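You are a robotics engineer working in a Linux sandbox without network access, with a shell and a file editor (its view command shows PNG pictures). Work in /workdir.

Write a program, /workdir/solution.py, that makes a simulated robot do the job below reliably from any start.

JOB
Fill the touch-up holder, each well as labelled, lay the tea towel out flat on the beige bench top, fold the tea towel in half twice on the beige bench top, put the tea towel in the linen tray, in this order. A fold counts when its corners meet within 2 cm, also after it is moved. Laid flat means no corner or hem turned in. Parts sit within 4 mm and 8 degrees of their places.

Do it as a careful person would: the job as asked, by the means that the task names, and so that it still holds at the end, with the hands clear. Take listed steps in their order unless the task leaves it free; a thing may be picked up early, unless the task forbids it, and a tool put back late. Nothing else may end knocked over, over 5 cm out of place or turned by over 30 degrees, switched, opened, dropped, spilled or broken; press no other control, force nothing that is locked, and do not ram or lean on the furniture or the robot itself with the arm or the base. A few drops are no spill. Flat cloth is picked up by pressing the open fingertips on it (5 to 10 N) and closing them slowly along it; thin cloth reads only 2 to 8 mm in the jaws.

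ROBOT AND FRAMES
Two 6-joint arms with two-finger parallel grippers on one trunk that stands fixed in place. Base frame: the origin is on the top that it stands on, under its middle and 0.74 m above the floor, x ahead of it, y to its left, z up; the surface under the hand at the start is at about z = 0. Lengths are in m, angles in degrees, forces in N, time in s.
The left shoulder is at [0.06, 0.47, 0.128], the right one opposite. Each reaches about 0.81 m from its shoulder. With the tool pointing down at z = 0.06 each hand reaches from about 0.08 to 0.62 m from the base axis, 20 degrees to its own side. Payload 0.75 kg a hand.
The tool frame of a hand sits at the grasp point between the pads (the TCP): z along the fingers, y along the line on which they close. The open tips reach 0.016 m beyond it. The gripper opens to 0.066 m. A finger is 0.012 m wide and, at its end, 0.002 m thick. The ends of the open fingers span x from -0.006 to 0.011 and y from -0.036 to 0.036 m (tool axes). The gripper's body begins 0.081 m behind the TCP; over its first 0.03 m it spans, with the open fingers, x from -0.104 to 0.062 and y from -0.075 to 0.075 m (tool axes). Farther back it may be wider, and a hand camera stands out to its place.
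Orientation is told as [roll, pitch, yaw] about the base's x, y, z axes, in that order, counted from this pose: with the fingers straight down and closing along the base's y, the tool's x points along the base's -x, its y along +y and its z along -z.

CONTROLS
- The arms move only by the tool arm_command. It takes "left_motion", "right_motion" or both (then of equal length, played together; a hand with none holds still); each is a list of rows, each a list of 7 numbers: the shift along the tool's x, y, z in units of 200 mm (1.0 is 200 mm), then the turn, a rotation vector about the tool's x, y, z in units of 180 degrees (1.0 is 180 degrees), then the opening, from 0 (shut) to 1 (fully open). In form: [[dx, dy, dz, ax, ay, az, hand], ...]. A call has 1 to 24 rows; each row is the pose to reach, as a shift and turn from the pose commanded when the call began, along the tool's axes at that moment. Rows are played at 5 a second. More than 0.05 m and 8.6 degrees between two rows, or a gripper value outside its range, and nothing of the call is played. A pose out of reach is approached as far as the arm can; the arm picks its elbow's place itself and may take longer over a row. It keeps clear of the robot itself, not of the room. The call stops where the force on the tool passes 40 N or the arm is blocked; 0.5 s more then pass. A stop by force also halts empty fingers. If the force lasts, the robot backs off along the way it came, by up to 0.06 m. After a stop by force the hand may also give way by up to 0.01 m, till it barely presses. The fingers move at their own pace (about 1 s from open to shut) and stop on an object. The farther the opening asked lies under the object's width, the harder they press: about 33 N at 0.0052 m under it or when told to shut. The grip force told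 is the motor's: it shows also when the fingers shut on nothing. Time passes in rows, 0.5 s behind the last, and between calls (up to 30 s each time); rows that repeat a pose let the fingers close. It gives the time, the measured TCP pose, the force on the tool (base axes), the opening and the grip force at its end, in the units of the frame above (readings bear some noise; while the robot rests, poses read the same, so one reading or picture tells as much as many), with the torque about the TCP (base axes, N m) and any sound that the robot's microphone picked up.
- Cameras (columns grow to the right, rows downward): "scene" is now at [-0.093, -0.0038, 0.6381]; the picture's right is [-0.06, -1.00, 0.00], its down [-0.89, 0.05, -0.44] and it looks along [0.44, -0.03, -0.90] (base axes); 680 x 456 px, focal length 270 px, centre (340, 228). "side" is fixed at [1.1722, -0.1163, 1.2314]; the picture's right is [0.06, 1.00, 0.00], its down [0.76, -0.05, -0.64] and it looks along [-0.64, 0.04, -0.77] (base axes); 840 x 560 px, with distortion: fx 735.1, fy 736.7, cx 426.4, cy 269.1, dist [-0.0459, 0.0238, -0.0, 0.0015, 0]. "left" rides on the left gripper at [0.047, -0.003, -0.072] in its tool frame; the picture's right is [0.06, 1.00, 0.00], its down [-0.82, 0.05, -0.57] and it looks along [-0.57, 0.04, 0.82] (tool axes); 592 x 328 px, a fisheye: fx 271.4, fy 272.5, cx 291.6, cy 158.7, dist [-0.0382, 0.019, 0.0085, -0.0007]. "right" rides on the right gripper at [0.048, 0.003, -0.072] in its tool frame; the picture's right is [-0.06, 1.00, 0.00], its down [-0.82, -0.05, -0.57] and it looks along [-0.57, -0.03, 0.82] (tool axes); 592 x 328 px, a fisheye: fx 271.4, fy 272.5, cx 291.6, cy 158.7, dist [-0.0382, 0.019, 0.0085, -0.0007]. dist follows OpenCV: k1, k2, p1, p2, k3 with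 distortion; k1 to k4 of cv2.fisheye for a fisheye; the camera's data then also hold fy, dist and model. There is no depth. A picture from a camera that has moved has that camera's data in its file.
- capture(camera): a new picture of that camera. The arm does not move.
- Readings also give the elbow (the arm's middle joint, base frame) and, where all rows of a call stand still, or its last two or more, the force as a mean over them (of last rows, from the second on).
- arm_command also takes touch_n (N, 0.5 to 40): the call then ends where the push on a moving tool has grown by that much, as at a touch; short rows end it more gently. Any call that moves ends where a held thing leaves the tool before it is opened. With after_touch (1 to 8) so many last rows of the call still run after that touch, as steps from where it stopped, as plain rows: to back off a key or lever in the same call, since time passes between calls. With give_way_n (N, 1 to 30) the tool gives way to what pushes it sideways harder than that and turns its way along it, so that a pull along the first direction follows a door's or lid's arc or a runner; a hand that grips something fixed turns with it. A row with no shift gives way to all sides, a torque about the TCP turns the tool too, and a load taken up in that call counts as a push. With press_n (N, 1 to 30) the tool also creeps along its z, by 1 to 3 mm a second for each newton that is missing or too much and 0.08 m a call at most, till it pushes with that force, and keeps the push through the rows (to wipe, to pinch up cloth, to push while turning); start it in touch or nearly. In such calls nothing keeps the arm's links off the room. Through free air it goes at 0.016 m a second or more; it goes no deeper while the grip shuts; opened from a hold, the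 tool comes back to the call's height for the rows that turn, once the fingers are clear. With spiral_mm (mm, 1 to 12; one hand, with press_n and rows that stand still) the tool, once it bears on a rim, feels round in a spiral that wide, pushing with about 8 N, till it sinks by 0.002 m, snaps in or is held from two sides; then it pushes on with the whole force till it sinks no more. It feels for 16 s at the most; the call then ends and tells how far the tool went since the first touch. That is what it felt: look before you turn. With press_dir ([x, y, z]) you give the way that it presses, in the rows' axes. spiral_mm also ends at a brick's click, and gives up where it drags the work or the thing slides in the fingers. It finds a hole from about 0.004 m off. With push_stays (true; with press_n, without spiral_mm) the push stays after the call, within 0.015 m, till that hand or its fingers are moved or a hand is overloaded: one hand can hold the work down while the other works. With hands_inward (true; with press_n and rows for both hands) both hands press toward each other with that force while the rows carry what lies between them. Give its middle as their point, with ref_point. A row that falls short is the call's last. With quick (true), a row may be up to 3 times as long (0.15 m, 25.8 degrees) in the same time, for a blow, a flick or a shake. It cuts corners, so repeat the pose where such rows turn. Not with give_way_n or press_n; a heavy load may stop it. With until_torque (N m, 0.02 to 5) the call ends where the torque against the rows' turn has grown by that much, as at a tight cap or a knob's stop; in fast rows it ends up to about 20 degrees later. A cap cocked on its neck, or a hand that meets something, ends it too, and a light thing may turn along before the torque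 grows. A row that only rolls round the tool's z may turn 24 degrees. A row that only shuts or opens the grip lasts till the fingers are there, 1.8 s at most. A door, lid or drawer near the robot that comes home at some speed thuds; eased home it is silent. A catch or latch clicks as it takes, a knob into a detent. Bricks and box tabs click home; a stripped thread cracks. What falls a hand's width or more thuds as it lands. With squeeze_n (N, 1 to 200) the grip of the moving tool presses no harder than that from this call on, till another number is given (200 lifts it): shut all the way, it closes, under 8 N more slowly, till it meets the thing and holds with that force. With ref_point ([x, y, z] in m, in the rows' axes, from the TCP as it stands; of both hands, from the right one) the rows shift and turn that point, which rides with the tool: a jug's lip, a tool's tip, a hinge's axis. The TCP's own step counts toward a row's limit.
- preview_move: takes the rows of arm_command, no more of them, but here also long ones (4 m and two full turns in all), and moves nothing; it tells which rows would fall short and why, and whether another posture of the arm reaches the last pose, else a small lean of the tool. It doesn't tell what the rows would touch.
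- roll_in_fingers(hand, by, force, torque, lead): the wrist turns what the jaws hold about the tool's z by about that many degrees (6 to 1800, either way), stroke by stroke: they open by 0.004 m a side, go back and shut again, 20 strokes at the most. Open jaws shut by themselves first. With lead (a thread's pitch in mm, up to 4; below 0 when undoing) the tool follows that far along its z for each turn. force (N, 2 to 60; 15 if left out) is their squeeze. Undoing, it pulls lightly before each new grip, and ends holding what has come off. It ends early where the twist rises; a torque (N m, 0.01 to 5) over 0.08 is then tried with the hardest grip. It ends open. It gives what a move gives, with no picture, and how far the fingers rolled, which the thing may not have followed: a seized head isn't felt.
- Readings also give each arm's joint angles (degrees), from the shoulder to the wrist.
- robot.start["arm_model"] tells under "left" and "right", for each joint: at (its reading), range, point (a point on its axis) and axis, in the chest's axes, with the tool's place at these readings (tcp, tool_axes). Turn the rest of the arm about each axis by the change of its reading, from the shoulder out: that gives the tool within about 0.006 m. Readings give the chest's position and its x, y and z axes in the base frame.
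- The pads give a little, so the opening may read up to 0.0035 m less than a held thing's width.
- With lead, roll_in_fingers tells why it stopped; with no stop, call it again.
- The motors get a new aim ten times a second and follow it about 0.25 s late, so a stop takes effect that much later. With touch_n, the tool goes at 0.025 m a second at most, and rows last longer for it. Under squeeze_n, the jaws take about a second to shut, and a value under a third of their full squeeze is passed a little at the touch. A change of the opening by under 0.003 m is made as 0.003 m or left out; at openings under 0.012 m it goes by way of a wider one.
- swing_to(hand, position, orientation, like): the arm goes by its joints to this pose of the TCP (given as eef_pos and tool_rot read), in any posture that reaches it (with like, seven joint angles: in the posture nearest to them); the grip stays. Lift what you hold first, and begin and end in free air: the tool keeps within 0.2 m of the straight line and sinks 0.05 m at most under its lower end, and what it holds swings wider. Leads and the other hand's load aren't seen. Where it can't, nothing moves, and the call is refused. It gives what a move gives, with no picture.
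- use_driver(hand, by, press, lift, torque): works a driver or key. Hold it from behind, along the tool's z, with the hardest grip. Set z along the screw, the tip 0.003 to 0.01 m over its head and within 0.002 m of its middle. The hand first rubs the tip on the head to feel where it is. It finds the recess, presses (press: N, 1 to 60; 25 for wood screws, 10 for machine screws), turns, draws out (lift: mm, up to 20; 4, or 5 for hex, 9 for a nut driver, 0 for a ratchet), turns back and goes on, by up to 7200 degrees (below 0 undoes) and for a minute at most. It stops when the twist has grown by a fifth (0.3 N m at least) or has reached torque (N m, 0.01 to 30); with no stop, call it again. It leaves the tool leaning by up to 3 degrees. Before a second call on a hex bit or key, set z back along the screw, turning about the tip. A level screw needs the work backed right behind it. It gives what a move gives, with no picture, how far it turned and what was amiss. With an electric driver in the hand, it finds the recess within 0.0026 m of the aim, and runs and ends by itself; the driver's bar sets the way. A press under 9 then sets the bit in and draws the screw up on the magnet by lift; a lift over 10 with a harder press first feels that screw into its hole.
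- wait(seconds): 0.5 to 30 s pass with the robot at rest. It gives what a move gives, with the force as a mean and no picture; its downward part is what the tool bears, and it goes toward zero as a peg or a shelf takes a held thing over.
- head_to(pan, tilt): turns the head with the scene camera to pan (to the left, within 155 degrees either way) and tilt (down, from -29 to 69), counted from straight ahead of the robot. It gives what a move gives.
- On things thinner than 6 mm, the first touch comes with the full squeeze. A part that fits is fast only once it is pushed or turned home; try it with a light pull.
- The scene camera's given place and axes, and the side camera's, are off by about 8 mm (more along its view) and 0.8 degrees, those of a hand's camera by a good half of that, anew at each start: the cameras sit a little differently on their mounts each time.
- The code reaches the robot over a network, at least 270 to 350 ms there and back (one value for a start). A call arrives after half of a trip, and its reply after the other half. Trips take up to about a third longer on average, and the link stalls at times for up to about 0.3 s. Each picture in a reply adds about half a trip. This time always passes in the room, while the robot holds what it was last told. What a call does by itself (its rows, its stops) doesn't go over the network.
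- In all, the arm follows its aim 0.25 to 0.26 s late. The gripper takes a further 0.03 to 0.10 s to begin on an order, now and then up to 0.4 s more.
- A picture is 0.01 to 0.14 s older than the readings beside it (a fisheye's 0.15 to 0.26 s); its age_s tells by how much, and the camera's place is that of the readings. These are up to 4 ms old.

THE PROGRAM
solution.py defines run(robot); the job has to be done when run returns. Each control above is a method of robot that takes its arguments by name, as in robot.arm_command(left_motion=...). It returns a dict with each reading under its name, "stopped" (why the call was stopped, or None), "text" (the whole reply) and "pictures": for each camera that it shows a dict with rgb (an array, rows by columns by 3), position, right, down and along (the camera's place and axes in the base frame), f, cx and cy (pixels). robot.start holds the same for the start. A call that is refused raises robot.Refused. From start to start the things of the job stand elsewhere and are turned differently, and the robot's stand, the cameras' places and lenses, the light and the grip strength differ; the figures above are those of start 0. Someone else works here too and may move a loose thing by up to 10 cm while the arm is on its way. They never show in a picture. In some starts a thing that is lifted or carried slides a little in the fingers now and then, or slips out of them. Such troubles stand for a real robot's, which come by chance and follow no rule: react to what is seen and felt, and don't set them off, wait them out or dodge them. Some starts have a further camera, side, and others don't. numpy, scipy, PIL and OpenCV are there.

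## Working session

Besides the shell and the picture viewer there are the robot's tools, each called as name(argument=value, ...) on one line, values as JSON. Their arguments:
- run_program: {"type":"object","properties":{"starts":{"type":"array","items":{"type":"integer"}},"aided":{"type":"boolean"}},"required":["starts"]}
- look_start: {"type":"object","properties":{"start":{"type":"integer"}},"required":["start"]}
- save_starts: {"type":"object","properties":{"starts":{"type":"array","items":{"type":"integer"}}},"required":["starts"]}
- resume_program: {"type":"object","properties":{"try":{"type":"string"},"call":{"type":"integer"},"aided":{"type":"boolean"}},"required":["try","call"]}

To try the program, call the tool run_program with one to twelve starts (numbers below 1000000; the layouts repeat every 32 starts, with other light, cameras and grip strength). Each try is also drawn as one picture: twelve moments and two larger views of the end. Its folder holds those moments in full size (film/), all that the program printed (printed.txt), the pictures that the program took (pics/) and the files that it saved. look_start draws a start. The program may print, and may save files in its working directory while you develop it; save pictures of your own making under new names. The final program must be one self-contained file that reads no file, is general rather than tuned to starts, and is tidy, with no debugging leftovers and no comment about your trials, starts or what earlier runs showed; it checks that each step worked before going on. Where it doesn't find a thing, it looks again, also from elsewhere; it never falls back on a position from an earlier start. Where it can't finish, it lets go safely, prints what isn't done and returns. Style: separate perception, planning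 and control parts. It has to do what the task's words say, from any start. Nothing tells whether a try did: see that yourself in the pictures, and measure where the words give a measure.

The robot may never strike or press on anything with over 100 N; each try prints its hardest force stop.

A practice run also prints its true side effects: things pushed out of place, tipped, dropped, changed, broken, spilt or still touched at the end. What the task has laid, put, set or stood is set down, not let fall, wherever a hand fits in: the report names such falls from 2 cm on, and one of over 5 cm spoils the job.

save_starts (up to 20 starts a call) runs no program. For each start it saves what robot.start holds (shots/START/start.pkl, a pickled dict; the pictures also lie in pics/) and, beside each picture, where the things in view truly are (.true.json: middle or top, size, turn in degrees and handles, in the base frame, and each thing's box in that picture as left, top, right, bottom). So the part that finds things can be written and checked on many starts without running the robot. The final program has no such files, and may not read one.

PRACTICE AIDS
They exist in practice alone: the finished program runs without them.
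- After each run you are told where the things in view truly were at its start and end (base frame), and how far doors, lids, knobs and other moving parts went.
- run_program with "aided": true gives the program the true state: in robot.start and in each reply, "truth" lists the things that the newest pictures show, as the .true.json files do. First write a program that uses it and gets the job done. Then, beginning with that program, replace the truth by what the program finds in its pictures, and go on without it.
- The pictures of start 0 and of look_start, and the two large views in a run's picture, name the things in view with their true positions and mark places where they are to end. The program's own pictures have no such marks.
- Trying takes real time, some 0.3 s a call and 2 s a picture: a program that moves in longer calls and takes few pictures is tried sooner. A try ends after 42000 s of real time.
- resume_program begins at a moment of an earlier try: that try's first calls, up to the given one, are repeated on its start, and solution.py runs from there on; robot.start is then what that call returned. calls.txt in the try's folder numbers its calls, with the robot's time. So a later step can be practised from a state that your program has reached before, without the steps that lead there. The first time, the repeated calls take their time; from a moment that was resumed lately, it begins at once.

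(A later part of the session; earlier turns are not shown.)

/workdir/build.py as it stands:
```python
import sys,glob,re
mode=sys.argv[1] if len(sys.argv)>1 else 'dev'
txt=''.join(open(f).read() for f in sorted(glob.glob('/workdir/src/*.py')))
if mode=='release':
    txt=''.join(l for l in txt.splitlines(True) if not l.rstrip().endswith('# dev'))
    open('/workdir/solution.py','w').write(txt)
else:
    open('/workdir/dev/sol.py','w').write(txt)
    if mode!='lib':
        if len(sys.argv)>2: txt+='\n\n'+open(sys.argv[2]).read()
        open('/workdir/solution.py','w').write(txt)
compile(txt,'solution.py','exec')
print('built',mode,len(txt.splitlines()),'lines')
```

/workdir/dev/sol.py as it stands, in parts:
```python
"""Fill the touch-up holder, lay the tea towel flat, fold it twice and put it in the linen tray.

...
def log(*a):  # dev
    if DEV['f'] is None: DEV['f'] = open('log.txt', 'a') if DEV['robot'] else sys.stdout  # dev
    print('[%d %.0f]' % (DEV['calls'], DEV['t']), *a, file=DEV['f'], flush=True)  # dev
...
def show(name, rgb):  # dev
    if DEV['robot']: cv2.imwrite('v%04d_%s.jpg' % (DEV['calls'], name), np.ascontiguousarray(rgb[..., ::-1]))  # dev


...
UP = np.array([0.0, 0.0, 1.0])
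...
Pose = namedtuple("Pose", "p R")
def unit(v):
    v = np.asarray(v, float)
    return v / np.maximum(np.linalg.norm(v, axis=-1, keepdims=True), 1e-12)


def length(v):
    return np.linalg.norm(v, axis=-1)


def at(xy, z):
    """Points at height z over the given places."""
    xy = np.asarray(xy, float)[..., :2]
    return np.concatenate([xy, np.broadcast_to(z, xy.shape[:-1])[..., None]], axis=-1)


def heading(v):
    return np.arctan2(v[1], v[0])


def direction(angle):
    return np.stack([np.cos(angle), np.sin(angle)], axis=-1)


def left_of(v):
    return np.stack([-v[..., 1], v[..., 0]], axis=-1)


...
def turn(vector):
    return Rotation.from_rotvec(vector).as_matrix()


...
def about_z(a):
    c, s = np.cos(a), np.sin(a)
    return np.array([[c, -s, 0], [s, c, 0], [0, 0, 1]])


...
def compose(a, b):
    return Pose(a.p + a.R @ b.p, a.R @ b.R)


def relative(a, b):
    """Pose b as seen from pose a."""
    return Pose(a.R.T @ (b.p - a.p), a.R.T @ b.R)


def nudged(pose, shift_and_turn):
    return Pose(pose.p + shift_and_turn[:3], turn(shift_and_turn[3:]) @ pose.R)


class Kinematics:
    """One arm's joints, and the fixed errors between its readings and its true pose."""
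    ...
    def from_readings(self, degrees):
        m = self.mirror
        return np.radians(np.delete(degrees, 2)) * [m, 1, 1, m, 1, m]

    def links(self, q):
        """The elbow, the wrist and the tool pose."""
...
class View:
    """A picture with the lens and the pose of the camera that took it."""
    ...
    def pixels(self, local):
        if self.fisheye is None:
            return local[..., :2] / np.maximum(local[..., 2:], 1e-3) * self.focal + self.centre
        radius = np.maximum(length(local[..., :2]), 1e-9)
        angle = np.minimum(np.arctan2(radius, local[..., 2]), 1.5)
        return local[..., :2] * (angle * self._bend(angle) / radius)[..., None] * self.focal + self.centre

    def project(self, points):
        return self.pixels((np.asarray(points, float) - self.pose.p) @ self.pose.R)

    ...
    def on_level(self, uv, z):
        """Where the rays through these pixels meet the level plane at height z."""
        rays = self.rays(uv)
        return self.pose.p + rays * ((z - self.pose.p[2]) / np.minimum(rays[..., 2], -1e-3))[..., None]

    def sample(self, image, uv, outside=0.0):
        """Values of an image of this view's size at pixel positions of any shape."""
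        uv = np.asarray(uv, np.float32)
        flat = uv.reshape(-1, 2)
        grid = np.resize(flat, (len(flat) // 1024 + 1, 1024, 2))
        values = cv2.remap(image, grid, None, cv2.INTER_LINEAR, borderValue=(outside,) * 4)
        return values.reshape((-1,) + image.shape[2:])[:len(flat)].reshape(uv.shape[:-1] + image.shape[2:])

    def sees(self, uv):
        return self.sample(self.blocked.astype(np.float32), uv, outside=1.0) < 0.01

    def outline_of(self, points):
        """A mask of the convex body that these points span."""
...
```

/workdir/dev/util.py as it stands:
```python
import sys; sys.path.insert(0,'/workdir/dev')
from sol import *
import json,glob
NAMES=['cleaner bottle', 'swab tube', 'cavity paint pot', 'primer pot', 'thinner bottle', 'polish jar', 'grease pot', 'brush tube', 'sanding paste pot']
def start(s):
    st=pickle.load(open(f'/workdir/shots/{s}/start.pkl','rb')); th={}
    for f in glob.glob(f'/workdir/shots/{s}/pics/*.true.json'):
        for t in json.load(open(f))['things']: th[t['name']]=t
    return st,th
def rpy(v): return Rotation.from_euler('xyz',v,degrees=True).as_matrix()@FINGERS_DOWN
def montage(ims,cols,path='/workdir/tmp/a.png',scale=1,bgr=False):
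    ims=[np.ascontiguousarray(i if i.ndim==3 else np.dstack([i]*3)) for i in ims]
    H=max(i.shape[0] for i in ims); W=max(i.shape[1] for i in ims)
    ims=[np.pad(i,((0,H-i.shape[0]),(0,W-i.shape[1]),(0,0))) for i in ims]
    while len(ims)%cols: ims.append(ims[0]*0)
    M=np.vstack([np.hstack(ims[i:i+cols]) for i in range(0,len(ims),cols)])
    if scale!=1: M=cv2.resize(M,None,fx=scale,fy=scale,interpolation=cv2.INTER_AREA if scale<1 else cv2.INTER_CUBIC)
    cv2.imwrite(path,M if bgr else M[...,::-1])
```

View /workdir/tmp/a.png

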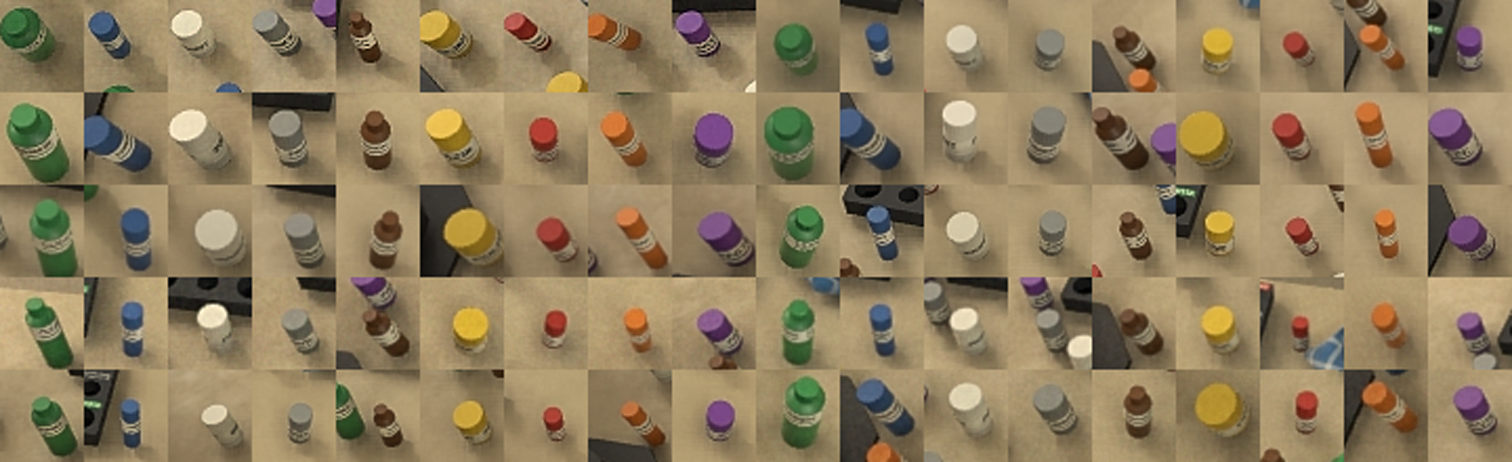

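```bash
cd /workdir; cat > src/20_see_base.py <<'E'


# ======================================================================================
# Perception: colours, edges and the robot's own body
# ======================================================================================

BENCH_COLOUR = np.array([170.0, 150.0, 112.0], np.float32)
POST_RADIUS = 0.035


def ring(radius, z, count=16):
    return at(radius * direction(np.arange(count) * 2 * np.pi / count), z)


def box(x, y, z):
    return np.array(list(itertools.product(x, y, z)), float)


def finger_parts(gap):
    """Convex parts of the two fingers, as points in the tool frame."""
    sections = [(0.016, -0.003, 0.010, 0.003), (-0.025, -0.016, 0.017, 0.021),
                (-0.045, -0.021, 0.024, 0.040), (-0.081, -0.026, 0.028, 0.044)]
    parts = []
    for side in (-1, 1):
        cuts = [box((x0, x1), (side * gap / 2, side * (gap / 2 + thick)), (z,)) for z, x0, x1, thick in sections]
        parts += [np.vstack(pair) for pair in zip(cuts, cuts[1:])]
    return parts


def hand_parts():
    """Convex parts of the hand behind the fingers: its body, its camera and the wrist."""
    return [box((-0.104, 0.062), (-0.04, 0.04), (-0.081, -0.135)),
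            box((-0.035, 0.035), (-0.078, 0.078), (-0.081, -0.135)),
            box((0.030, 0.070), (-0.022, 0.022), (-0.062, -0.10)),
            box((-0.045, 0.045), (-0.045, 0.045), (-0.135, -0.23))]


def placed(pose, points):
    return pose.p + np.asarray(points) @ pose.R.T


def arm_parts(kinematics, joints, gap):
    """Convex parts of a whole arm in the base frame."""
    elbow, wrist, tool = kinematics.links(joints)
    lump = box((-1, 1), (-1, 1), (-1, 1))
    foot = at(kinematics.shoulder, 0.0)
    parts = [foot + ring(0.112, 0.01), foot + np.vstack([ring(0.075, 0.0), ring(0.07, 0.16)]),
             np.vstack([kinematics.shoulder + 0.04 * lump, elbow + 0.045 * lump]),
             np.vstack([elbow + 0.04 * lump, wrist + 0.035 * lump])]
    return parts + [placed(tool, part) for part in hand_parts() + finger_parts(gap)]


def block(view, parts, margin=2):
    """Marks these convex bodies, grown by a margin in pixels, as hiding what lies behind."""
    mask = np.zeros_like(view.blocked)
    for part in parts:
        mask |= view.outline_of(part)
    view.blocked |= cv2.dilate(mask, np.ones((2 * margin + 1,) * 2, np.uint8))


def bench_colour_in(view):
    """The bench top's colour in this picture, or None where too little of it shows."""
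    rows, cols = np.mgrid[:view.rgb.shape[0]:4, :view.rgb.shape[1]:4]
    spot = view.on_level(np.stack([cols, rows], -1), 0.0)
    colour = view.rgb[rows, cols].astype(np.float32)
    r, g, b = np.moveaxis(colour, -1, 0)
    on_bench = (spot[..., 0] > -0.03) & (spot[..., 0] < 0.55) & (np.abs(spot[..., 1] + 0.05) < 0.55)
    beige = (g > 0.8 * r) & (g < 1.02 * r) & (b > 0.5 * r) & (b < 0.9 * g) & (r > 70)
    good = on_bench & beige & (view.blocked[rows, cols] == 0)
    if good.sum() < 150:
        return None
    lit = colour[good][r[good] >= np.percentile(r[good], 30)]
    return np.median(lit, axis=0)


def balance(view, bench):
    """Gives the view its colours as they would be if the bench had its standard colour."""
    view.colour = cv2.GaussianBlur(view.rgb.astype(np.float32), (0, 0), 0.6) * (BENCH_COLOUR / bench)


def chromaticity(colour):
    colour = np.asarray(colour, np.float32) + 4.0
    return colour / colour.sum(axis=-1, keepdims=True)


def likeness(colours, colour, hue_tolerance, darkest=0.55, brightest=1.35):
    """From 0 to 1, how well pixels fit a colour under more or less light."""
    hue = length(chromaticity(colours) - chromaticity(colour)) / hue_tolerance
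    light = np.log((colours.sum(axis=-1) + 1) / np.sum(colour))
    off = (light - np.clip(light, np.log(darkest), np.log(brightest))) / 0.12
    return np.exp(-0.5 * (hue ** 2 + off ** 2) ** 2).astype(np.float32)


class Chart:
    """A grid on a level plane, onto which pictures are drawn as seen from straight above."""

    def __init__(self, low, high, cell):
        self.low, self.cell = np.asarray(low, float)[:2], cell
        self.shape = tuple(np.round((np.asarray(high)[:2] - self.low) / cell).astype(int) + 1)
        self.places = self.low + cell * np.stack(np.indices(self.shape), axis=-1)

    @classmethod
    def around(cls, centre, reach, cell):
        reach = cell * np.ceil(reach / cell)
        return cls(np.asarray(centre)[:2] - reach, np.asarray(centre)[:2] + reach, cell)

    def draw(self, view, image, z):
        """The image on this grid at height z, and where the view sees the grid."""
        uv = view.project(at(self.places, z))
        return view.sample(image, uv), view.sees(uv)

    def read(self, grid, xy, order=1):
        index = np.moveaxis((np.asarray(xy)[..., :2] - self.low) / self.cell, -1, 0)
        flat = ndimage.map_coordinates(grid.astype(np.float32), index.reshape(2, -1), order=order)
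        return flat.reshape(index.shape[1:])


def find_edges(view, image, uv, normals, reach):
    """Along each normal, the place within reach (pixels) where the image rises most, and that rise."""
    steps = np.linspace(-1, 1, 33) * (np.broadcast_to(reach, len(uv))[:, None] + 1.5)
    lines = uv[:, None] + steps[..., None] * normals[:, None]
    across = left_of(normals)[:, None]

    def strip(shift):
        return sum(view.sample(image, lines + shift * normals[:, None] + k * across) for k in (-1, 0, 1)) / 3

    rise = strip(1.0) - strip(-1.0)
    if rise.ndim == 3:
        rise = length(rise)
    best = rise[:, 1:-1].argmax(axis=1) + 1
    rows = np.arange(len(uv))
    before, peak, after = rise[rows, best - 1], rise[rows, best], rise[rows, best + 1]
    fraction = np.clip(0.5 * (before - after) / np.minimum(before - 2 * peak + after, -1e-6), -1, 1)
    found = lines[rows, best] + (fraction * (steps[:, 1] - steps[:, 0]))[:, None] * normals
    usable = view.sees(found - 2 * normals) & view.sees(found + 2 * normals) & (peak >= np.maximum(before, after))
    return found, np.where(usable, peak, 0.0)


def fit_edges(view, image, model, spread, reaches, least_rise):
    """Fits a model's edges to a picture.

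    model(x) gives pixel positions and the unit normals along which the image rises; spread is how far
    each parameter is expected to be from zero. Returns x and, for each edge point, whether it fits.
    """
    spread = np.asarray(spread, float)
    x = np.zeros(len(spread))
    for reach in reaches:
        uv, normals = model(x)
        found, rise = find_edges(view, image, uv, normals, reach)
        weight = np.clip(rise / least_rise - 1, 0, 1)
        slopes = np.stack([((model(x + 0.01 * step)[0] - uv) * normals).sum(1) / 0.01
                           for step in np.diag(spread)], axis=1)
        miss = ((found - uv) * normals).sum(1)
        move, scale = np.zeros(len(x)), max(0.5, 0.3 * reach)
        for _ in range(8):
            w = 0.3 * weight / (scale ** 2 + (miss - slopes @ move) ** 2)
            move = np.linalg.solve(slopes.T @ (slopes * w[:, None]) + np.eye(len(x)),
                                   slopes.T @ (w * miss) - x / spread)
        x = x + move * spread
    return x, (weight > 0) & (np.abs(miss - slopes @ move) < 1.2)


def fingertip_edges(gap):
    """Points on the fingertips' outlines in the tool frame, and for each a point just further on."""
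    points, onward = [], []
    for side in (-1, 1):
        def corner(x, thick, z):
            return np.array([x, side * (gap / 2 + thick), z])
        for a, b, count in ((corner(0.009, 0, 0.016), corner(-0.001, 0, 0.016), 6),
                            (corner(0.015, 0.0147, -0.015), corner(0.009, 0.0009, 0.016), 14),
                            (corner(-0.001, 0, 0.016), corner(-0.0147, 0.0034, -0.025), 14)):
            line = a + np.linspace(0.15, 0.85, count)[:, None] * (b - a)
            points.append(line)
            onward.append(line - side * 0.001 * unit(b - a))
    return np.vstack(points), np.vstack(onward)


def camera_mount_error(view, given_mount, gap):
    """How far a hand camera sits from its given place, from where the open fingertips show."""
    points, onward = fingertip_edges(gap)
    shade = np.log(cv2.GaussianBlur(view.rgb.astype(np.float32).mean(axis=2), (0, 0), 0.8) + 10)

    def edges(error):
        mount = nudged(given_mount, error)
        uv, ahead = (view.pixels((p - mount.p) @ mount.R) for p in (points, onward))
        return uv, -left_of(unit(ahead - uv))

    shifts = box(*[np.arange(-0.014, 0.0141, 0.001)] * 3)
    uv = view.pixels((points - given_mount.p - shifts[:, None]) @ given_mount.R)
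    normals = edges(np.zeros(6))[1]
    rise = view.sample(shade, uv + 3 * normals) - view.sample(shade, uv - 3 * normals)
    rough = np.append(shifts[np.clip(rise, -0.5, 0.5).mean(axis=1).argmax()], np.zeros(3))
    light = np.exp(shade)
    fine, fits = fit_edges(view, light, lambda x: edges(rough + x), [0.004] * 3 + [0.003] * 3, (4, 3, 2), 6.0)
    return rough + fine if fits.mean() > 0.6 else None
E
python3 build.py lib; cat > dev/t8.py <<'E'
from util import *
np.set_printoptions(precision=3)
CAP={0:0.011,4:0.008}
C={n:[] for n in NAMES}; ims=[]
for s in range(32):
    st,th=start(s)
    for cam in ('scene','left','right'):
        v=View(st['pictures'][cam])
        if cam!='scene':
            T=Pose(np.array(st[cam+'_eef_pos']),rpy(st[cam+'_tool_rot'])); m=relative(T,v.given); e=camera_mount_error(v,m,st[cam+'_finger_gap'])
            if e is None: print('no mount',s,cam); continue
            v.pose=compose(T,nudged(m,e)); block(v,[placed(T,p) for p in finger_parts(0.066)])
        else:
            for side in ('left','right'):
                k=Kinematics(side); block(v,arm_parts(k,k.from_readings(st[side+'_joint angles']),0.066))
        b=bench_colour_in(v)
        if b is None: print('no bench',s,cam); continue
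        balance(v,b)
        if s in (2,14): 
            im=np.clip(v.colour,0,255).astype(np.uint8); im[v.blocked>0,0]+=50; ims.append(im[:400])
        if cam!='scene': continue
        for i,n in enumerate(NAMES):
            c=np.array(th[n]['centre']); H=th[n]['size'][2]; r=CAP.get(i,th[n]['size'][0]/2)
            ch=Chart.around(c,0.04,0.002); im,ok=ch.draw(v,v.colour,H)
            if ok.mean()<0.95: continue
            k=(length(np.stack(np.mgrid[-10:11,-10:11],-1))*0.002<r*0.8).astype(np.float32); k/=k.sum()
            mu=cv2.filter2D(im,-1,k); var=(cv2.filter2D(im*im,-1,k)-mu*mu).sum(2)
            d=length(chromaticity(mu)-chromaticity(BENCH_COLOUR))*1000/(np.sqrt(np.maximum(var,0))+8)*(length(ch.places-c[:2])<0.022)*(mu.sum(2)>170)
            j=np.unravel_index(d.argmax(),d.shape); C[n].append(mu[j])
for n in NAMES:
    a=np.array(C[n]); m=np.median(a,0); d=length(chromaticity(a)-chromaticity(m))
    print(n,len(a),m.round(),chromaticity(m),'hue dev',np.percentile(d,[50,80,95]),'light',np.percentile(a.sum(1)/m.sum(),[5,20,80,95]),'to bench %.3f'%length(chromaticity(m)-chromaticity(BENCH_COLOUR)))
montage(ims,3,scale=0.7)
E
time python3 dev/t8.py
```

```text
built lib 439 lines
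no mount 13 left
cleaner bottle 32 [ 71. 127.  73.] [0.265 0.463 0.272] hue dev [0.015 0.051 0.066] light [0.631 0.862 1.204 1.291] to bench 0.172
swab tube 29 [ 77.  98. 130.] [0.255 0.321 0.424] hue dev [0.014 0.029 0.055] light [0.837 0.949 1.157 1.283] to bench 0.214
cavity paint pot 30 [220. 210. 180.] [0.361 0.343 0.296] hue dev [0.003 0.004 0.005] light [0.888 0.932 1.025 1.056] to bench 0.047
primer pot 31 [139. 134. 120.] [0.353 0.34  0.307] hue dev [0.002 0.004 0.013] light [0.787 0.939 1.061 1.108] to bench 0.061
thinner bottle 28 [105.  72.  48.] [0.46  0.322 0.218] hue dev [0.01  0.027 0.079] light [0.762 0.769 1.072 1.283] to bench 0.084
polish jar 28 [210. 171.  61.] [0.471 0.385 0.143] hue dev [0.011 0.018 0.04 ] light [0.885 0.95  1.051 1.105] to bench 0.147
grease pot 29 [163.  67.  55.] [0.562 0.239 0.199] hue dev [0.016 0.048 0.074] light [0.635 0.91  1.032 1.198] to bench 0.211
brush tube 25 [203. 117.  54.] [0.536 0.313 0.15 ] hue dev [0.012 0.037 0.059] light [0.628 0.953 1.074 1.1  ] to bench 0.185
sanding paste pot 29 [121.  76. 135.] [0.364 0.232 0.404] hue dev [0.016 0.027 0.036] light [0.87  0.952 1.081 1.113] to bench 0.185
real	0m19.952s
user	0m18.209s
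sys	0m2.151s
```

View /workdir/tmp/a.png

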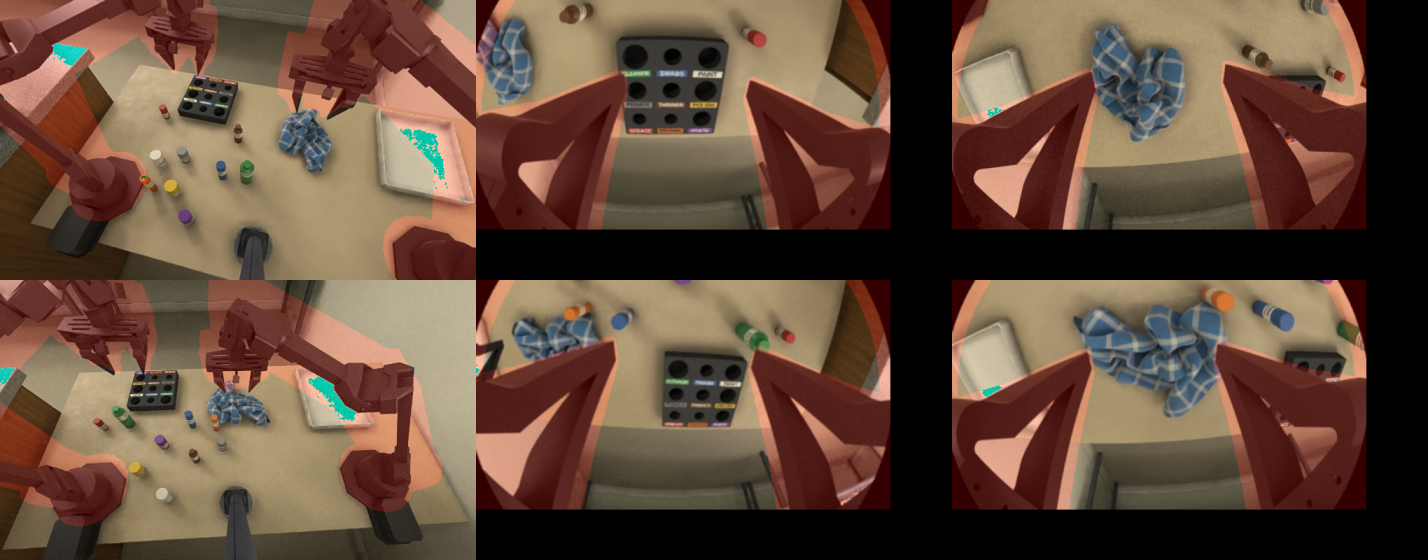

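```bash
cd /workdir; python3 - <<'E'
s=open('src/20_see_base.py').read()
a=s.index('def arm_parts'); b=s.index('def block(')
s=s[:a]+'''def arm_parts(kinematics, joints, gap):
    """Convex parts of an arm from its shoulder outward, in the base frame."""
    elbow, wrist, tool = kinematics.links(joints)
    ball = np.vstack([ring(1.0, 0.0, 8), ring(0.7, 0.7, 8), ring(0.7, -0.7, 8), [UP, -UP]])
    links = [np.vstack([kinematics.shoulder + 0.05 * ball, elbow + 0.055 * ball]),
             np.vstack([elbow + 0.05 * ball, wrist + 0.045 * ball])]
    return links + [placed(tool, part) for part in hand_parts() + finger_parts(gap)]


def foot_parts(kinematics):
    foot = at(kinematics.shoulder, 0.0)
    return [foot + ring(FOOT_RADIUS, 0.01), foot + np.vstack([ring(0.075, 0.0), ring(0.07, 0.16)])]


'''+s[b:]
s=s.replace("POST_RADIUS = 0.035\n","POST_RADIUS = 0.035\nFOOT_RADIUS = 0.11\n")
s=s.replace("""    return [box((-0.104, 0.062), (-0.04, 0.04), (-0.081, -0.135)),
            box((-0.035, 0.035), (-0.078, 0.078), (-0.081, -0.135)),""","""    return [box((-0.104, 0.062), (-0.03, 0.03), (-0.081, -0.135)),
            box((-0.035, 0.035), (-0.078, 0.078), (-0.081, -0.135)),""")
s=s.replace("box((-0.045, 0.045), (-0.045, 0.045), (-0.135, -0.23))","box((-0.04, 0.04), (-0.04, 0.04), (-0.135, -0.23))")
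open('src/20_see_base.py','w').write(s)
E
cat > src/21_see_holder.py <<'E'


# ======================================================================================
# Perception: the holder and the containers
# ======================================================================================

Kind = namedtuple("Kind", "name radius height cap_radius shoulder colour hue_tolerance light")

# In the order of the holder's wells, row by row; each well's label has its container's colour.
KINDS = [
    Kind("cleaner bottle", 0.0200, 0.105, 0.0110, 0.078, (70, 138, 76), 0.075, (0.50, 1.4)),
    Kind("swab tube", 0.0135, 0.085, 0.0135, 0.085, (70, 98, 142), 0.075, (0.55, 1.4)),
    Kind("cavity paint pot", 0.0180, 0.060, 0.0180, 0.060, (220, 210, 180), 0.024, (0.83, 1.3)),
    Kind("primer pot", 0.0160, 0.060, 0.0160, 0.060, (138, 134, 121), 0.028, (0.68, 1.2)),
    Kind("thinner bottle", 0.0145, 0.080, 0.0080, 0.058, (112, 72, 46), 0.050, (0.45, 1.3)),
    Kind("polish jar", 0.0190, 0.055, 0.0190, 0.055, (212, 170, 54), 0.060, (0.60, 1.3)),
    Kind("grease pot", 0.0125, 0.055, 0.0125, 0.055, (172, 62, 50), 0.065, (0.55, 1.3)),
    Kind("brush tube", 0.0115, 0.085, 0.0115, 0.085, (208, 114, 48), 0.052, (0.72, 1.3)),
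    Kind("sanding paste pot", 0.0170, 0.056, 0.0170, 0.056, (122, 70, 140), 0.085, (0.50, 1.3)),
]
HOLDER_HALF = np.array([0.094, 0.090])
HOLDER_TOP = 0.032
WELL_FLOOR = 0.006
WELL_PLAY = 0.0007
LABEL_HALF = np.array([0.00575, 0.0253])
WELLS = {kind: np.array([-0.005 + 0.061 * (i // 3 - 1), 0.060 * (i % 3 - 1)]) for i, kind in enumerate(KINDS)}
LABELS = {kind: well + [0.029, 0.0] for kind, well in WELLS.items()}


def flat_pose(xy, yaw=0.0, z=0.0):
    return Pose(at(xy, z), about_z(yaw))


def container_parts(kind, pose):
    """A container's body and cap, given the pose of the middle of its bottom."""
    body = np.vstack([ring(kind.radius, 0.0), ring(kind.radius, kind.shoulder)])
    cap = np.vstack([ring(kind.cap_radius, kind.shoulder), ring(kind.cap_radius, kind.height)])
    return [placed(pose, body), placed(pose, cap)]


def holder_parts(holder):
    return [placed(holder, box(HOLDER_HALF[0] * np.array([-1, 1]), HOLDER_HALF[1] * np.array([-1, 1]),
                               (0.0, HOLDER_TOP)))]


def holder_look(xy):
    """The colours of the holder's top and of the bench round it, at places in the holder's frame."""
    look = np.where((np.abs(xy) < HOLDER_HALF).all(-1)[..., None], 62.0, BENCH_COLOUR)
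    for kind in KINDS:
        look[length(xy - WELLS[kind]) < kind.radius] = 18.0
        look[(np.abs(xy - LABELS[kind]) < LABEL_HALF).all(-1)] = 0.75 * np.array(kind.colour) + 30
    return look.astype(np.float32)


def holder_features(colours):
    light = colours.mean(axis=-1)
    r, g, b = np.moveaxis(colours / (light[..., None] + 60), -1, 0)
    return np.stack([np.tanh((light - 90) / 25), 0.8 * np.tanh((light - 38) / 14),
                     2.5 * (r - g), 2.5 * (b - g)], axis=-1).astype(np.float32)


def search_holder(view, centre, reach, yaws, cell):
    """The holder's rough pose within reach of a place, and how well the picture bears it out."""
    stamp = Chart.around((0, 0), 0.145, cell)
    chart = Chart.around(centre, reach + 0.145, cell)
    colours, seen = chart.draw(view, view.colour, HOLDER_TOP)
    features, seen = holder_features(colours), seen.astype(np.float32)
    best = (-np.inf, None)
    for yaw in yaws:
        local = stamp.places @ about_z(yaw)[:2, :2]
        inside = (np.abs(local) < HOLDER_HALF + 0.022).all(-1)
        look = holder_features(cv2.GaussianBlur(holder_look(local), (0, 0), 0.5))
        mean = look[inside].mean(axis=0)
        weights = (look - mean) * inside[..., None]
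        agreement = cv2.matchTemplate((features - mean) * seen[..., None], weights, cv2.TM_CCORR)
        possible = cv2.matchTemplate(seen, (weights ** 2).sum(axis=-1), cv2.TM_CCORR)
        score = agreement / (possible + 0.15 * (weights ** 2).sum())
        index = np.unravel_index(score.argmax(), score.shape)
        if score[index] > best[0]:
            best = (score[index], flat_pose(chart.low + cell * np.array(index) - stamp.low, yaw))
    return best[1], best[0]


def holder_edges(eye):
    """Edge points on the holder's top, with the directions in which it gets brighter there."""
    points, brighter = [], []
    for kind in KINDS:
        rim = direction(np.arange(24) * np.pi / 12)
        points.append(WELLS[kind] + rim * (kind.radius + WELL_PLAY))
        brighter.append(rim)
    frames = [(LABELS[kind], LABEL_HALF, -1.0, (8, 2)) for kind in KINDS] + [(np.zeros(2), HOLDER_HALF, 1.0, (24, 24))]
    for centre, half, sign, counts in frames:
        for axis, side in itertools.product((0, 1), (-1, 1)):
            if sign > 0 and side * eye[axis] > half[axis] - 0.005:
                continue
            out = side * np.eye(2)[axis]
            along = np.linspace(-0.85, 0.85, counts[axis] + 2)[1:-1, None] * half * np.eye(2)[1 - axis]
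            points.append(centre + out * half + along)
            brighter.append(np.tile(sign * out, (len(along), 1)))
    return at(np.vstack(points), HOLDER_TOP), at(np.vstack(brighter), 0.0)


def pivoted(pose, pivot, error):
    """A pose shifted by error[:3] and turned by error[3:] about a pivot."""
    R = turn(error[3:])
    return Pose(pivot + error[:3] + R @ (pose.p - pivot), R @ pose.R)


def fit_view_to_holder(view, holder, pivot, spread, reaches):
    """The correction of the view's pose that lines it up with the holder, and the edge points that fit."""
    points, brighter = holder_edges(relative(holder, view.pose).p)
    points, brighter = placed(holder, points), brighter @ holder.R.T
    along = np.cross(UP, brighter)

    def edges(error):
        pose = pivoted(view.pose, pivot, error)
        uv, ahead, out = (view.pixels((p - pose.p) @ pose.R)
                          for p in (points, points + 0.001 * along, points + 0.001 * brighter))
        normals = left_of(unit(ahead - uv))
        return uv, normals * np.sign((normals * (out - uv)).sum(1))[:, None]

    error, fits = fit_edges(view, np.sqrt(view.colour.max(axis=2)), edges, spread, reaches, 0.35)
    return error, points[fits], np.abs(brighter[fits, :2]).sum(axis=0).min()


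def disc(radius, cell, inner=-1.0):
    distance = length(Chart.around((0, 0), radius, cell).places)
    kernel = ((distance <= radius) & (distance > inner)).astype(np.float32)
    return kernel / kernel.sum()


def top_scores(view, kind, chart, foot=0.0):
    """For each place of a chart, how much it looks as if this container stood there."""
    fit = likeness(view.colour, kind.colour, kind.hue_tolerance, *kind.light)
    top, seen = chart.draw(view, fit, foot + kind.height)
    waist, _ = chart.draw(view, fit, foot + 0.5 * (kind.shoulder + kind.height) - 0.010)
    inside = cv2.filter2D(top * seen, -1, disc(kind.cap_radius - 0.001, chart.cell))
    beside = cv2.filter2D(top, -1, disc(kind.cap_radius + 0.006, chart.cell, kind.cap_radius + 0.001))
    around = cv2.filter2D(top, -1, disc(kind.radius + 0.022, chart.cell, kind.radius + 0.008))
    if kind.cap_radius == kind.radius:
        return inside - 0.6 * beside - 0.8 * around
    body = cv2.filter2D(waist * seen, -1, disc(kind.radius - 0.002, chart.cell))
    return 0.6 * inside + 0.4 * body - 0.25 * beside - 0.8 * around


def find_standing(view, kind, chart, free):
    """Where the container most likely stands among the chart's free places, and how surely."""
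    scores = np.where(free, top_scores(view, kind, chart), -1.0)
    index = np.unravel_index(scores.argmax(), scores.shape)
    return chart.places[index], scores[index]


def circle_edges(view, pose, radius, z, angles):
    """Pixel positions and outward normals along a circle round a pose's z axis."""
    out = at(direction(angles), 0.0)
    points = radius * out + z * UP
    uv = view.project(placed(pose, points))
    normals = left_of(unit(view.project(placed(pose, points + 0.001 * np.cross(UP, out))) - uv))
    outward = view.project(placed(pose, points + 0.001 * out)) - uv
    return uv, normals * np.sign((normals * outward).sum(1))[:, None]


def unlike_top(view, kind, pose):
    """An image of how much each pixel differs from the middle of the container's top."""
    middle = np.vstack([ring(0.3 * kind.cap_radius, kind.height), ring(0.6 * kind.cap_radius, kind.height)])
    own = np.median(view.sample(view.colour, view.project(placed(pose, middle))), axis=0)
    hue = length(chromaticity(view.colour) - chromaticity(own)) / kind.hue_tolerance
    light = np.log((view.colour.sum(axis=2) + 20) / (own.sum() + 20)) / 0.25
    return np.tanh(0.5 * np.hypot(hue, light)).astype(np.float32)


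def refine_standing(view, kind, xy, foot=0.0):
    """The container's place from the rim of its top, or None if no such rim shows there."""
    angles = np.arange(48) * np.pi / 24

    def edges(x):
        return circle_edges(view, flat_pose(xy + x[:2], z=foot + x[2]), kind.cap_radius + x[3], kind.height, angles)

    size = np.ptp(edges(np.zeros(4))[0], axis=0).max() / (2 * kind.cap_radius)
    reaches = np.array([0.005, 0.003, 0.002, 0.0015]) * size
    x, fits = fit_edges(view, unlike_top(view, kind, flat_pose(xy, z=foot)), edges,
                        [0.005, 0.005, 0.0015, 0.0004], reaches, 0.04)
    log('  refine', kind.name, x * 1000, fits.mean())  # dev
    return xy + x[:2] if fits.mean() > 0.55 else None
E
python3 build.py lib; cat > dev/t9.py <<'E'
from util import *
import sol
np.set_printoptions(precision=1)
for s in range(32):
    st,th=start(s)
    v=View(st['pictures']['scene'])
    for side in ('left','right'):
        k=Kinematics(side); block(v,arm_parts(k,k.from_readings(st[side+'_joint angles']),0.066))
    balance(v,bench_colour_in(v))
    t=time.time()
    h,sc=search_holder(v,(0.3,0.15),0.35,np.radians(np.arange(0,360,6)),0.006)
    t1=time.time()-t
    hc=np.array(th['touch-up holder']['centre'][:2])
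    ch=Chart((-0.1,-0.25),(0.64,0.64),0.003)
    free=(np.abs((ch.places-h.p[:2])@h.R[:2,:2])>HOLDER_HALF).any(-1)&(length(ch.places)>0.06)&(length(ch.places-[0.06,0.47])>0.1)
    out=[]
    for kind in KINDS:
        scs=np.where(free,top_scores(v,kind,ch),-1); d=length(ch.places-th[kind.name]['centre'][:2])
        j=np.unravel_index(np.where(d<0.03,scs,-1).argmax(),d.shape)
        out.append('%.2f/%.2f%s'%(scs[j],scs[d>0.04].max(),'*' if scs[j]<scs[d>0.04].max() else ' ')+'%2d'%(d[j]*1000))
    print(s,'h %.2f'%sc,(h.p[:2]-hc)*1000,round(np.degrees(heading(h.R[:,0]))),' | '.join(out),'%.1f %.1f'%(t1,time.time()-t))
E
python3 dev/t9.py
```

```text
built lib 627 lines
0 h 0.51 [29. 28.] 0 0.81/0.08 24 | 0.85/0.53 19 | 0.96/0.36 27 | 0.65/0.49 29 | 0.61/0.41 24 | 0.59/0.21 16 | 0.63/0.03 15 | 0.86/0.00 22 | 0.66/0.39 14 0.5 0.9
1 h 0.57 [-1.  0.] 0 0.81/0.05  3 | 0.68/0.66 20 | 0.96/0.54  1 | 0.84/0.44  2 | 0.76/0.39  3 | 0.83/0.00  4 | 0.66/0.01 18 | 0.83/0.00  4 | 0.80/0.02  7 0.5 0.9
2 h 0.52 [-1. -6.] 0 0.82/0.29 15 | 0.83/0.65 16 | 0.94/0.14  9 | 0.85/0.31 12 | 0.77/0.49 13 | 0.81/0.05 15 | 0.68/0.08 26 | 0.71/0.00 13 | 0.91/0.01 16 0.5 0.9
3 h 0.53 [-5.  6.] 0 0.80/0.04  4 | 0.78/0.64  7 | 0.94/0.03  3 | 0.88/0.45  7 | 0.54/0.38  3 | 0.83/0.02 13 | 0.85/0.01  5 | 0.68/0.01  2 | 0.75/0.01  9 0.5 0.9
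4 h 0.57 [19.  4.] 0 0.81/0.04  9 | 0.70/0.56  7 | 0.96/0.23 13 | 0.91/0.33 10 | 0.78/0.34 10 | 0.81/0.01  5 | 0.63/0.02  6 | 0.47/0.02  9 | 0.80/0.01  8 0.5 1.0
5 h 0.55 [-7.  0.] 0 0.72/0.55  5 | 0.74/0.52 14 | 0.93/0.09  3 | 0.85/0.39  4 | 0.40/0.40 17 | 0.54/0.30 26 | 0.76/0.01  0 | 0.80/0.01 13 | 0.72/0.01  9 0.5 1.0
6 h 0.55 [1. 8.] 0 0.77/0.50  6 | 0.80/0.61  9 | 0.97/0.06 10 | 0.82/0.35  6 | 0.82/0.48  5 | 0.69/0.02 15 | 0.97/0.02  5 | 0.89/0.01  5 | 0.91/0.01  2 0.5 0.9
7 h 0.52 [17. 18.] 0 0.57/0.60*10 | 0.82/0.66 10 | 0.96/0.15  9 | 0.85/0.31 11 | 0.41/0.39 14 | 0.77/0.02 13 | 0.78/0.01 12 | 0.45/0.01 13 | 0.78/0.01 13 0.5 0.9
8 h 0.54 [13.  8.] 0 0.65/0.50  9 | 0.85/0.61  9 | 0.95/0.23 12 | 0.92/0.33 14 | 0.58/0.51  5 | 0.82/0.02  9 | 0.83/0.01  3 | 0.53/0.00  7 | 0.84/0.01  6 0.5 1.0
9 h 0.54 [11. 18.] 0 0.81/0.03  7 | 0.77/0.56 16 | 0.89/0.15 15 | 0.85/0.35  7 | 0.55/0.51  8 | 0.92/0.02  8 | 0.81/0.02  8 | 0.77/0.13 10 | 0.73/0.01 15 0.5 1.0
10 h 0.49 [11. 12.] 0 0.71/0.51  7 | 0.74/0.67  6 | 0.94/0.14 12 | 0.85/0.41  6 | 0.76/0.41  6 | 0.89/0.02  3 | 0.77/0.01  7 | 0.59/0.06  6 | 0.81/0.01  8 0.5 1.0
11 h 0.52 [-49. -12.] 0 0.69/0.62 29 | 0.22/0.76*28 | 0.10/0.79*27 | 0.58/0.63*27 | 0.64/0.59 29 | 0.53/0.79*27 | 0.01/0.63*29 | 0.00/0.65*19 | 0.76/0.60 27 0.5 1.0
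12 h 0.54 [-13. -12.] 0 0.77/0.56 15 | 0.81/0.61 14 | 0.96/0.13 11 | 0.85/0.33 16 | 0.80/0.49 13 | 0.81/0.20 17 | 0.80/0.02 17 | 0.34/0.17 29 | 0.75/0.35 22 0.5 1.0
13 h 0.52 [-7.  6.] 0 0.79/0.46  7 | 0.62/0.65*16 | 0.98/0.13  7 | 0.84/0.37  6 | 0.82/0.52 10 | 0.73/0.06 11 | 0.81/0.01  9 | 0.86/0.11  8 | 0.77/0.02  8 0.5 1.0
14 h 0.50 [-25.  -2.] 0 0.60/0.62*25 | 0.76/0.47 23 | 0.97/0.12 15 | 0.86/0.36 18 | 0.79/0.42 16 | 0.77/0.17 19 | 0.28/0.55*29 | 0.72/0.19 25 | 0.79/0.26 21 0.5 1.0
15 h 0.54 [-1.  0.] 0 0.79/0.13  4 | 0.66/0.68*12 | 0.94/0.10  4 | 0.82/0.45  5 | 0.59/0.54 10 | 0.76/0.04 16 | 0.69/0.01 17 | 0.75/0.10  9 | 0.79/0.01  6 0.5 1.0
16 h 0.56 [-7. -6.] 0 0.54/0.58*26 | 0.79/0.62 14 | 0.94/0.12  4 | 0.90/0.35  3 | 0.43/0.40 20 | 0.67/0.05 12 | 0.73/0.01 12 | 0.84/0.00  8 | 0.91/0.01  3 0.5 1.0
17 h 0.52 [-13.   0.] 0 0.66/0.56 13 | 0.60/0.67*28 | 0.95/0.15  7 | 0.86/0.41  8 | 0.56/0.53 14 | 0.77/0.08 19 | 0.88/0.02 13 | 0.86/0.01  8 | 0.86/0.03 11 0.5 1.0
18 h 0.56 [-11. -10.] 0 0.59/0.64*27 | 0.76/0.58 13 | 0.93/0.10  9 | 0.84/0.53 12 | 0.52/0.50 25 | 0.91/0.03 12 | 0.88/0.02 12 | 0.90/0.01 11 | 0.70/0.31 28 0.5 1.0
19 h 0.46 [-77.   2.] 180 0.82/0.41  5 | 0.79/0.57 10 | 0.94/0.08  9 | 0.91/0.36 10 | 0.82/0.31  8 | 0.79/0.02 14 | 0.80/0.02 14 | 0.30/0.02 12 | 0.77/0.01  9 0.5 1.0
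20 h 0.49 [11. 14.] 0 0.79/0.54  9 | 0.69/0.57  8 | 0.93/0.06 10 | 0.83/0.47 10 | 0.78/0.50  6 | 0.74/0.02 10 | 0.85/0.01  8 | 0.69/0.12 10 | 0.82/0.02 10 0.5 1.0
21 h 0.48 [-19.  -6.] 0 0.74/0.54 12 | 0.77/0.58 16 | 0.95/0.10 11 | 0.78/0.46 13 | 0.58/0.48 13 | 0.86/0.02 12 | 0.70/0.15 23 | 0.88/0.01  3 | 0.67/0.51 28 0.5 1.0
22 h 0.54 [17.  0.] 0 0.65/0.59 11 | 0.67/0.61 13 | 0.94/0.16 10 | 0.87/0.48 12 | 0.54/0.50 10 | 0.81/0.03  7 | 0.79/0.02 13 | 0.88/0.00  8 | 0.79/0.01 11 0.5 1.0
23 h 0.48 [-61.   0.] 180 0.58/0.54  9 | 0.79/0.52  6 | 0.97/0.12 10 | 0.91/0.30 10 | 0.83/0.34  8 | 0.82/0.02  5 | 0.76/0.01  7 | 0.30/0.07  8 | 0.79/0.01  6 0.5 1.0
24 h 0.53 [-13. -12.] 0 0.61/0.49 25 | 0.72/0.70 21 | 0.93/0.24 23 | 0.86/0.43 11 | 0.57/0.47 23 | 0.79/0.12 20 | 0.79/0.02 17 | 0.21/0.02 26 | 0.91/0.01 10 0.5 1.0
25 h 0.46 [-79.   2.] 180 0.79/0.29  5 | 0.70/0.63 12 | 0.97/0.05  5 | 0.91/0.36  4 | 0.80/0.42  5 | 0.94/0.01  6 | 0.83/0.02 10 | 0.81/0.01  5 | -0.00/0.02*662 0.5 1.0
26 h 0.51 [-1.  0.] 0 0.79/0.16  3 | 0.70/0.63 11 | 0.97/0.04  1 | 0.84/0.45  3 | 0.63/0.41  6 | 0.91/0.03  5 | 0.75/0.01 12 | 0.83/0.00  5 | 0.75/0.01  1 0.5 1.0
27 h 0.54 [11.  0.] 0 0.79/0.32  6 | 0.72/0.61  8 | 0.95/0.08 10 | 0.89/0.32  7 | 0.83/0.44  7 | 0.91/0.02  7 | 0.80/0.02  3 | 0.82/0.02  7 | 0.71/0.01 11 0.5 1.0
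28 h 0.56 [-11.   6.] 0 0.62/0.56 10 | 0.66/0.57 25 | 0.92/0.14  9 | 0.80/0.53  9 | 0.77/0.38  4 | 0.87/0.02  8 | 0.53/0.00  7 | 0.62/0.00  3 | 0.90/0.02 12 0.5 1.0
29 h 0.56 [-1.  0.] 0 0.77/0.11  7 | 0.74/0.66  2 | 0.93/0.06  6 | 0.85/0.37  2 | 0.55/0.49  7 | 0.80/0.03  3 | 0.89/0.01  9 | 0.75/0.02  3 | 0.82/0.01  4 0.5 1.0
30 h 0.48 [-7. -6.] 0 0.63/0.58 13 | 0.83/0.64 10 | 0.95/0.06  5 | 0.86/0.30  4 | 0.60/0.46  7 | 0.79/0.03  9 | 0.76/0.01  8 | 0.82/0.01  8 | 0.85/0.01  7 0.5 1.0
31 h 0.54 [ 5. 18.] 0 0.58/0.66*11 | 0.73/0.68 12 | 0.93/0.18 12 | 0.87/0.55 10 | 0.74/0.47 10 | 0.85/0.03  6 | 0.92/0.01  4 | 0.77/0.03  8 | 0.76/0.01  9 0.5 1.0
```

```bash
cd /workdir; cat > dev/t10.py <<'E'
from util import *
np.set_printoptions(precision=3)
ims=[]; pl=np.zeros((500,1000,3),np.uint8)
for s in range(32):
    st,th=start(s)
    for cam in ('scene','right'):
        v=View(st['pictures'][cam]); b=bench_colour_in(v); balance(v,b)
        T={t['name']:t for t in json.load(open(f'shots/{s}/pics/000_{cam}.true.json'))['things']}
        for n,col in (('tea towel',(255,255,255)),('swab tube',(255,0,0))):
            if n not in T: continue
            l,t,r,bb=T[n]['box']; c=v.colour[max(t,0):bb,max(l,0):r].reshape(-1,3); c=c[c.sum(1)>120]
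            if n=='tea towel': c=c[::(8 if cam=='scene' else 60)]
            elif cam=='right': continue
            q=chromaticity(c); x=((q[:,2]-q[:,0]+0.2)/0.55*500).astype(int).clip(0,499); y=((0.42-q[:,1])/0.16*500).astype(int).clip(0,499)
            pl[y,x+(500 if cam=='right' else 0)]=col
for k in range(0,1000,500):
    for u in np.arange(-0.2,0.35,0.1): cv2.putText(pl,'%.1f'%u,(k+int((u+0.2)/0.55*500),495),0,0.4,(0,255,0))
for u in np.arange(0.28,0.42,0.02): cv2.putText(pl,'%.2f'%u,(0,int((0.42-u)/0.16*500)),0,0.4,(0,255,0))
montage([pl],1)
E
python3 dev/t10.py
```

```text
Traceback (most recent call last):
  File "/workdir/dev/t10.py", line 11, in <module>
    l,t,r,bb=T[n]['box']; c=v.colour[max(t,0):bb,max(l,0):r].reshape(-1,3); c=c[c.sum(1)>120]
             ~~~~^^^^^^^
KeyError: 'box'
```

View /workdir/tmp/a.png

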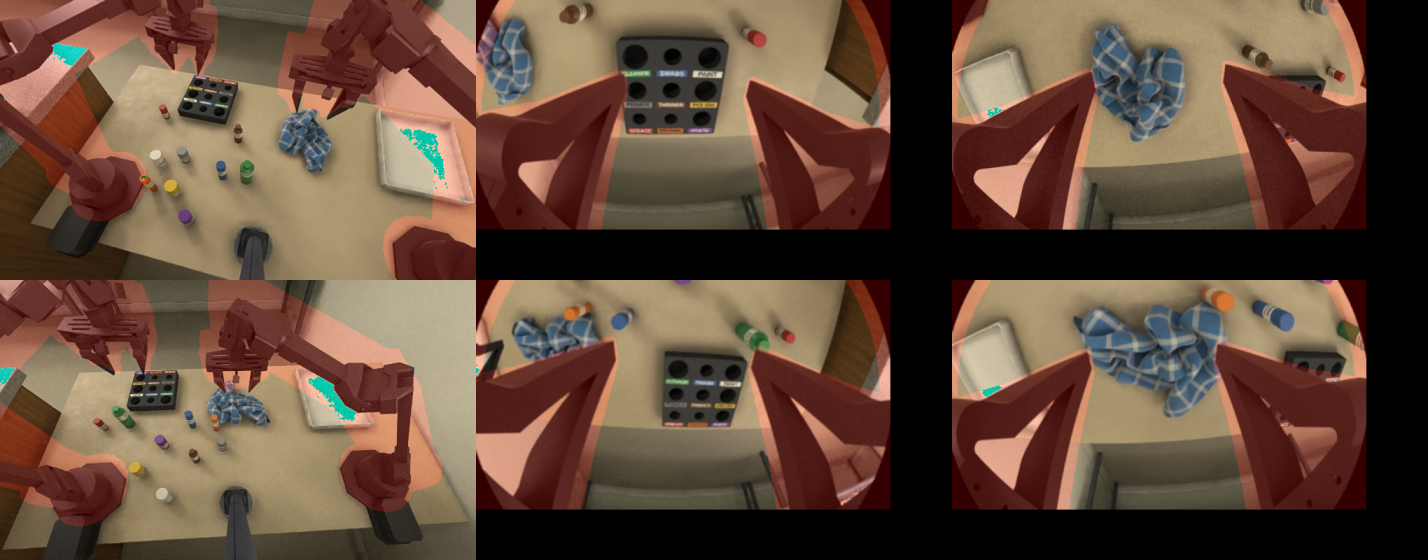

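```bash
cd /workdir; cat > dev/t10.py <<'E'
from util import *
np.set_printoptions(precision=3)
D={}
for s in range(32):
    st,th=start(s)
    for cam in ('scene','right','left'):
        v=View(st['pictures'][cam]); b=bench_colour_in(v); balance(v,b)
        T={t['name']:t for t in json.load(open(f'shots/{s}/pics/000_{cam}.true.json'))['things']}
        for n in ('tea towel','swab tube'):
            if 'box' not in T.get(n,{}): continue
            l,t,r,bb=T[n]['box']; c=v.colour[max(t,0):bb,max(l,0):r].reshape(-1,3); c=c[c.sum(1)>150]
            q=chromaticity(c); m=q[:,2]-q[:,0]>0.1
            if m.sum()>20: D.setdefault((cam,n),[]).append(np.r_[np.median(c[m],0),np.median(((q[m,2]-q[m,1])/(q[m,2]-q[m,0])))])
for k,a in D.items(): a=np.array(a); print(k,len(a),np.median(a,0),np.percentile(a[:,3],[5,25,75,95]))
E
python3 dev/t10.py
```

```text
('scene', 'tea towel') 32 [ 61.554  85.06  102.527   0.447] [0.428 0.444 0.455 0.46 ]
('scene', 'swab tube') 32 [57.162 75.647 99.554  0.597] [0.577 0.591 0.607 0.615]
('right', 'tea towel') 32 [ 62.413  87.235 105.161   0.444] [0.408 0.436 0.45  0.463]
('left', 'tea towel') 32 [ 65.661  90.762 111.49    0.454] [0.428 0.445 0.461 0.465]
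('left', 'swab tube') 19 [ 64.592  90.575 123.034   0.589] [0.532 0.582 0.596 0.611]
('right', 'swab tube') 15 [49.605 66.637 90.469  0.592] [0.52  0.562 0.598 0.605]
```

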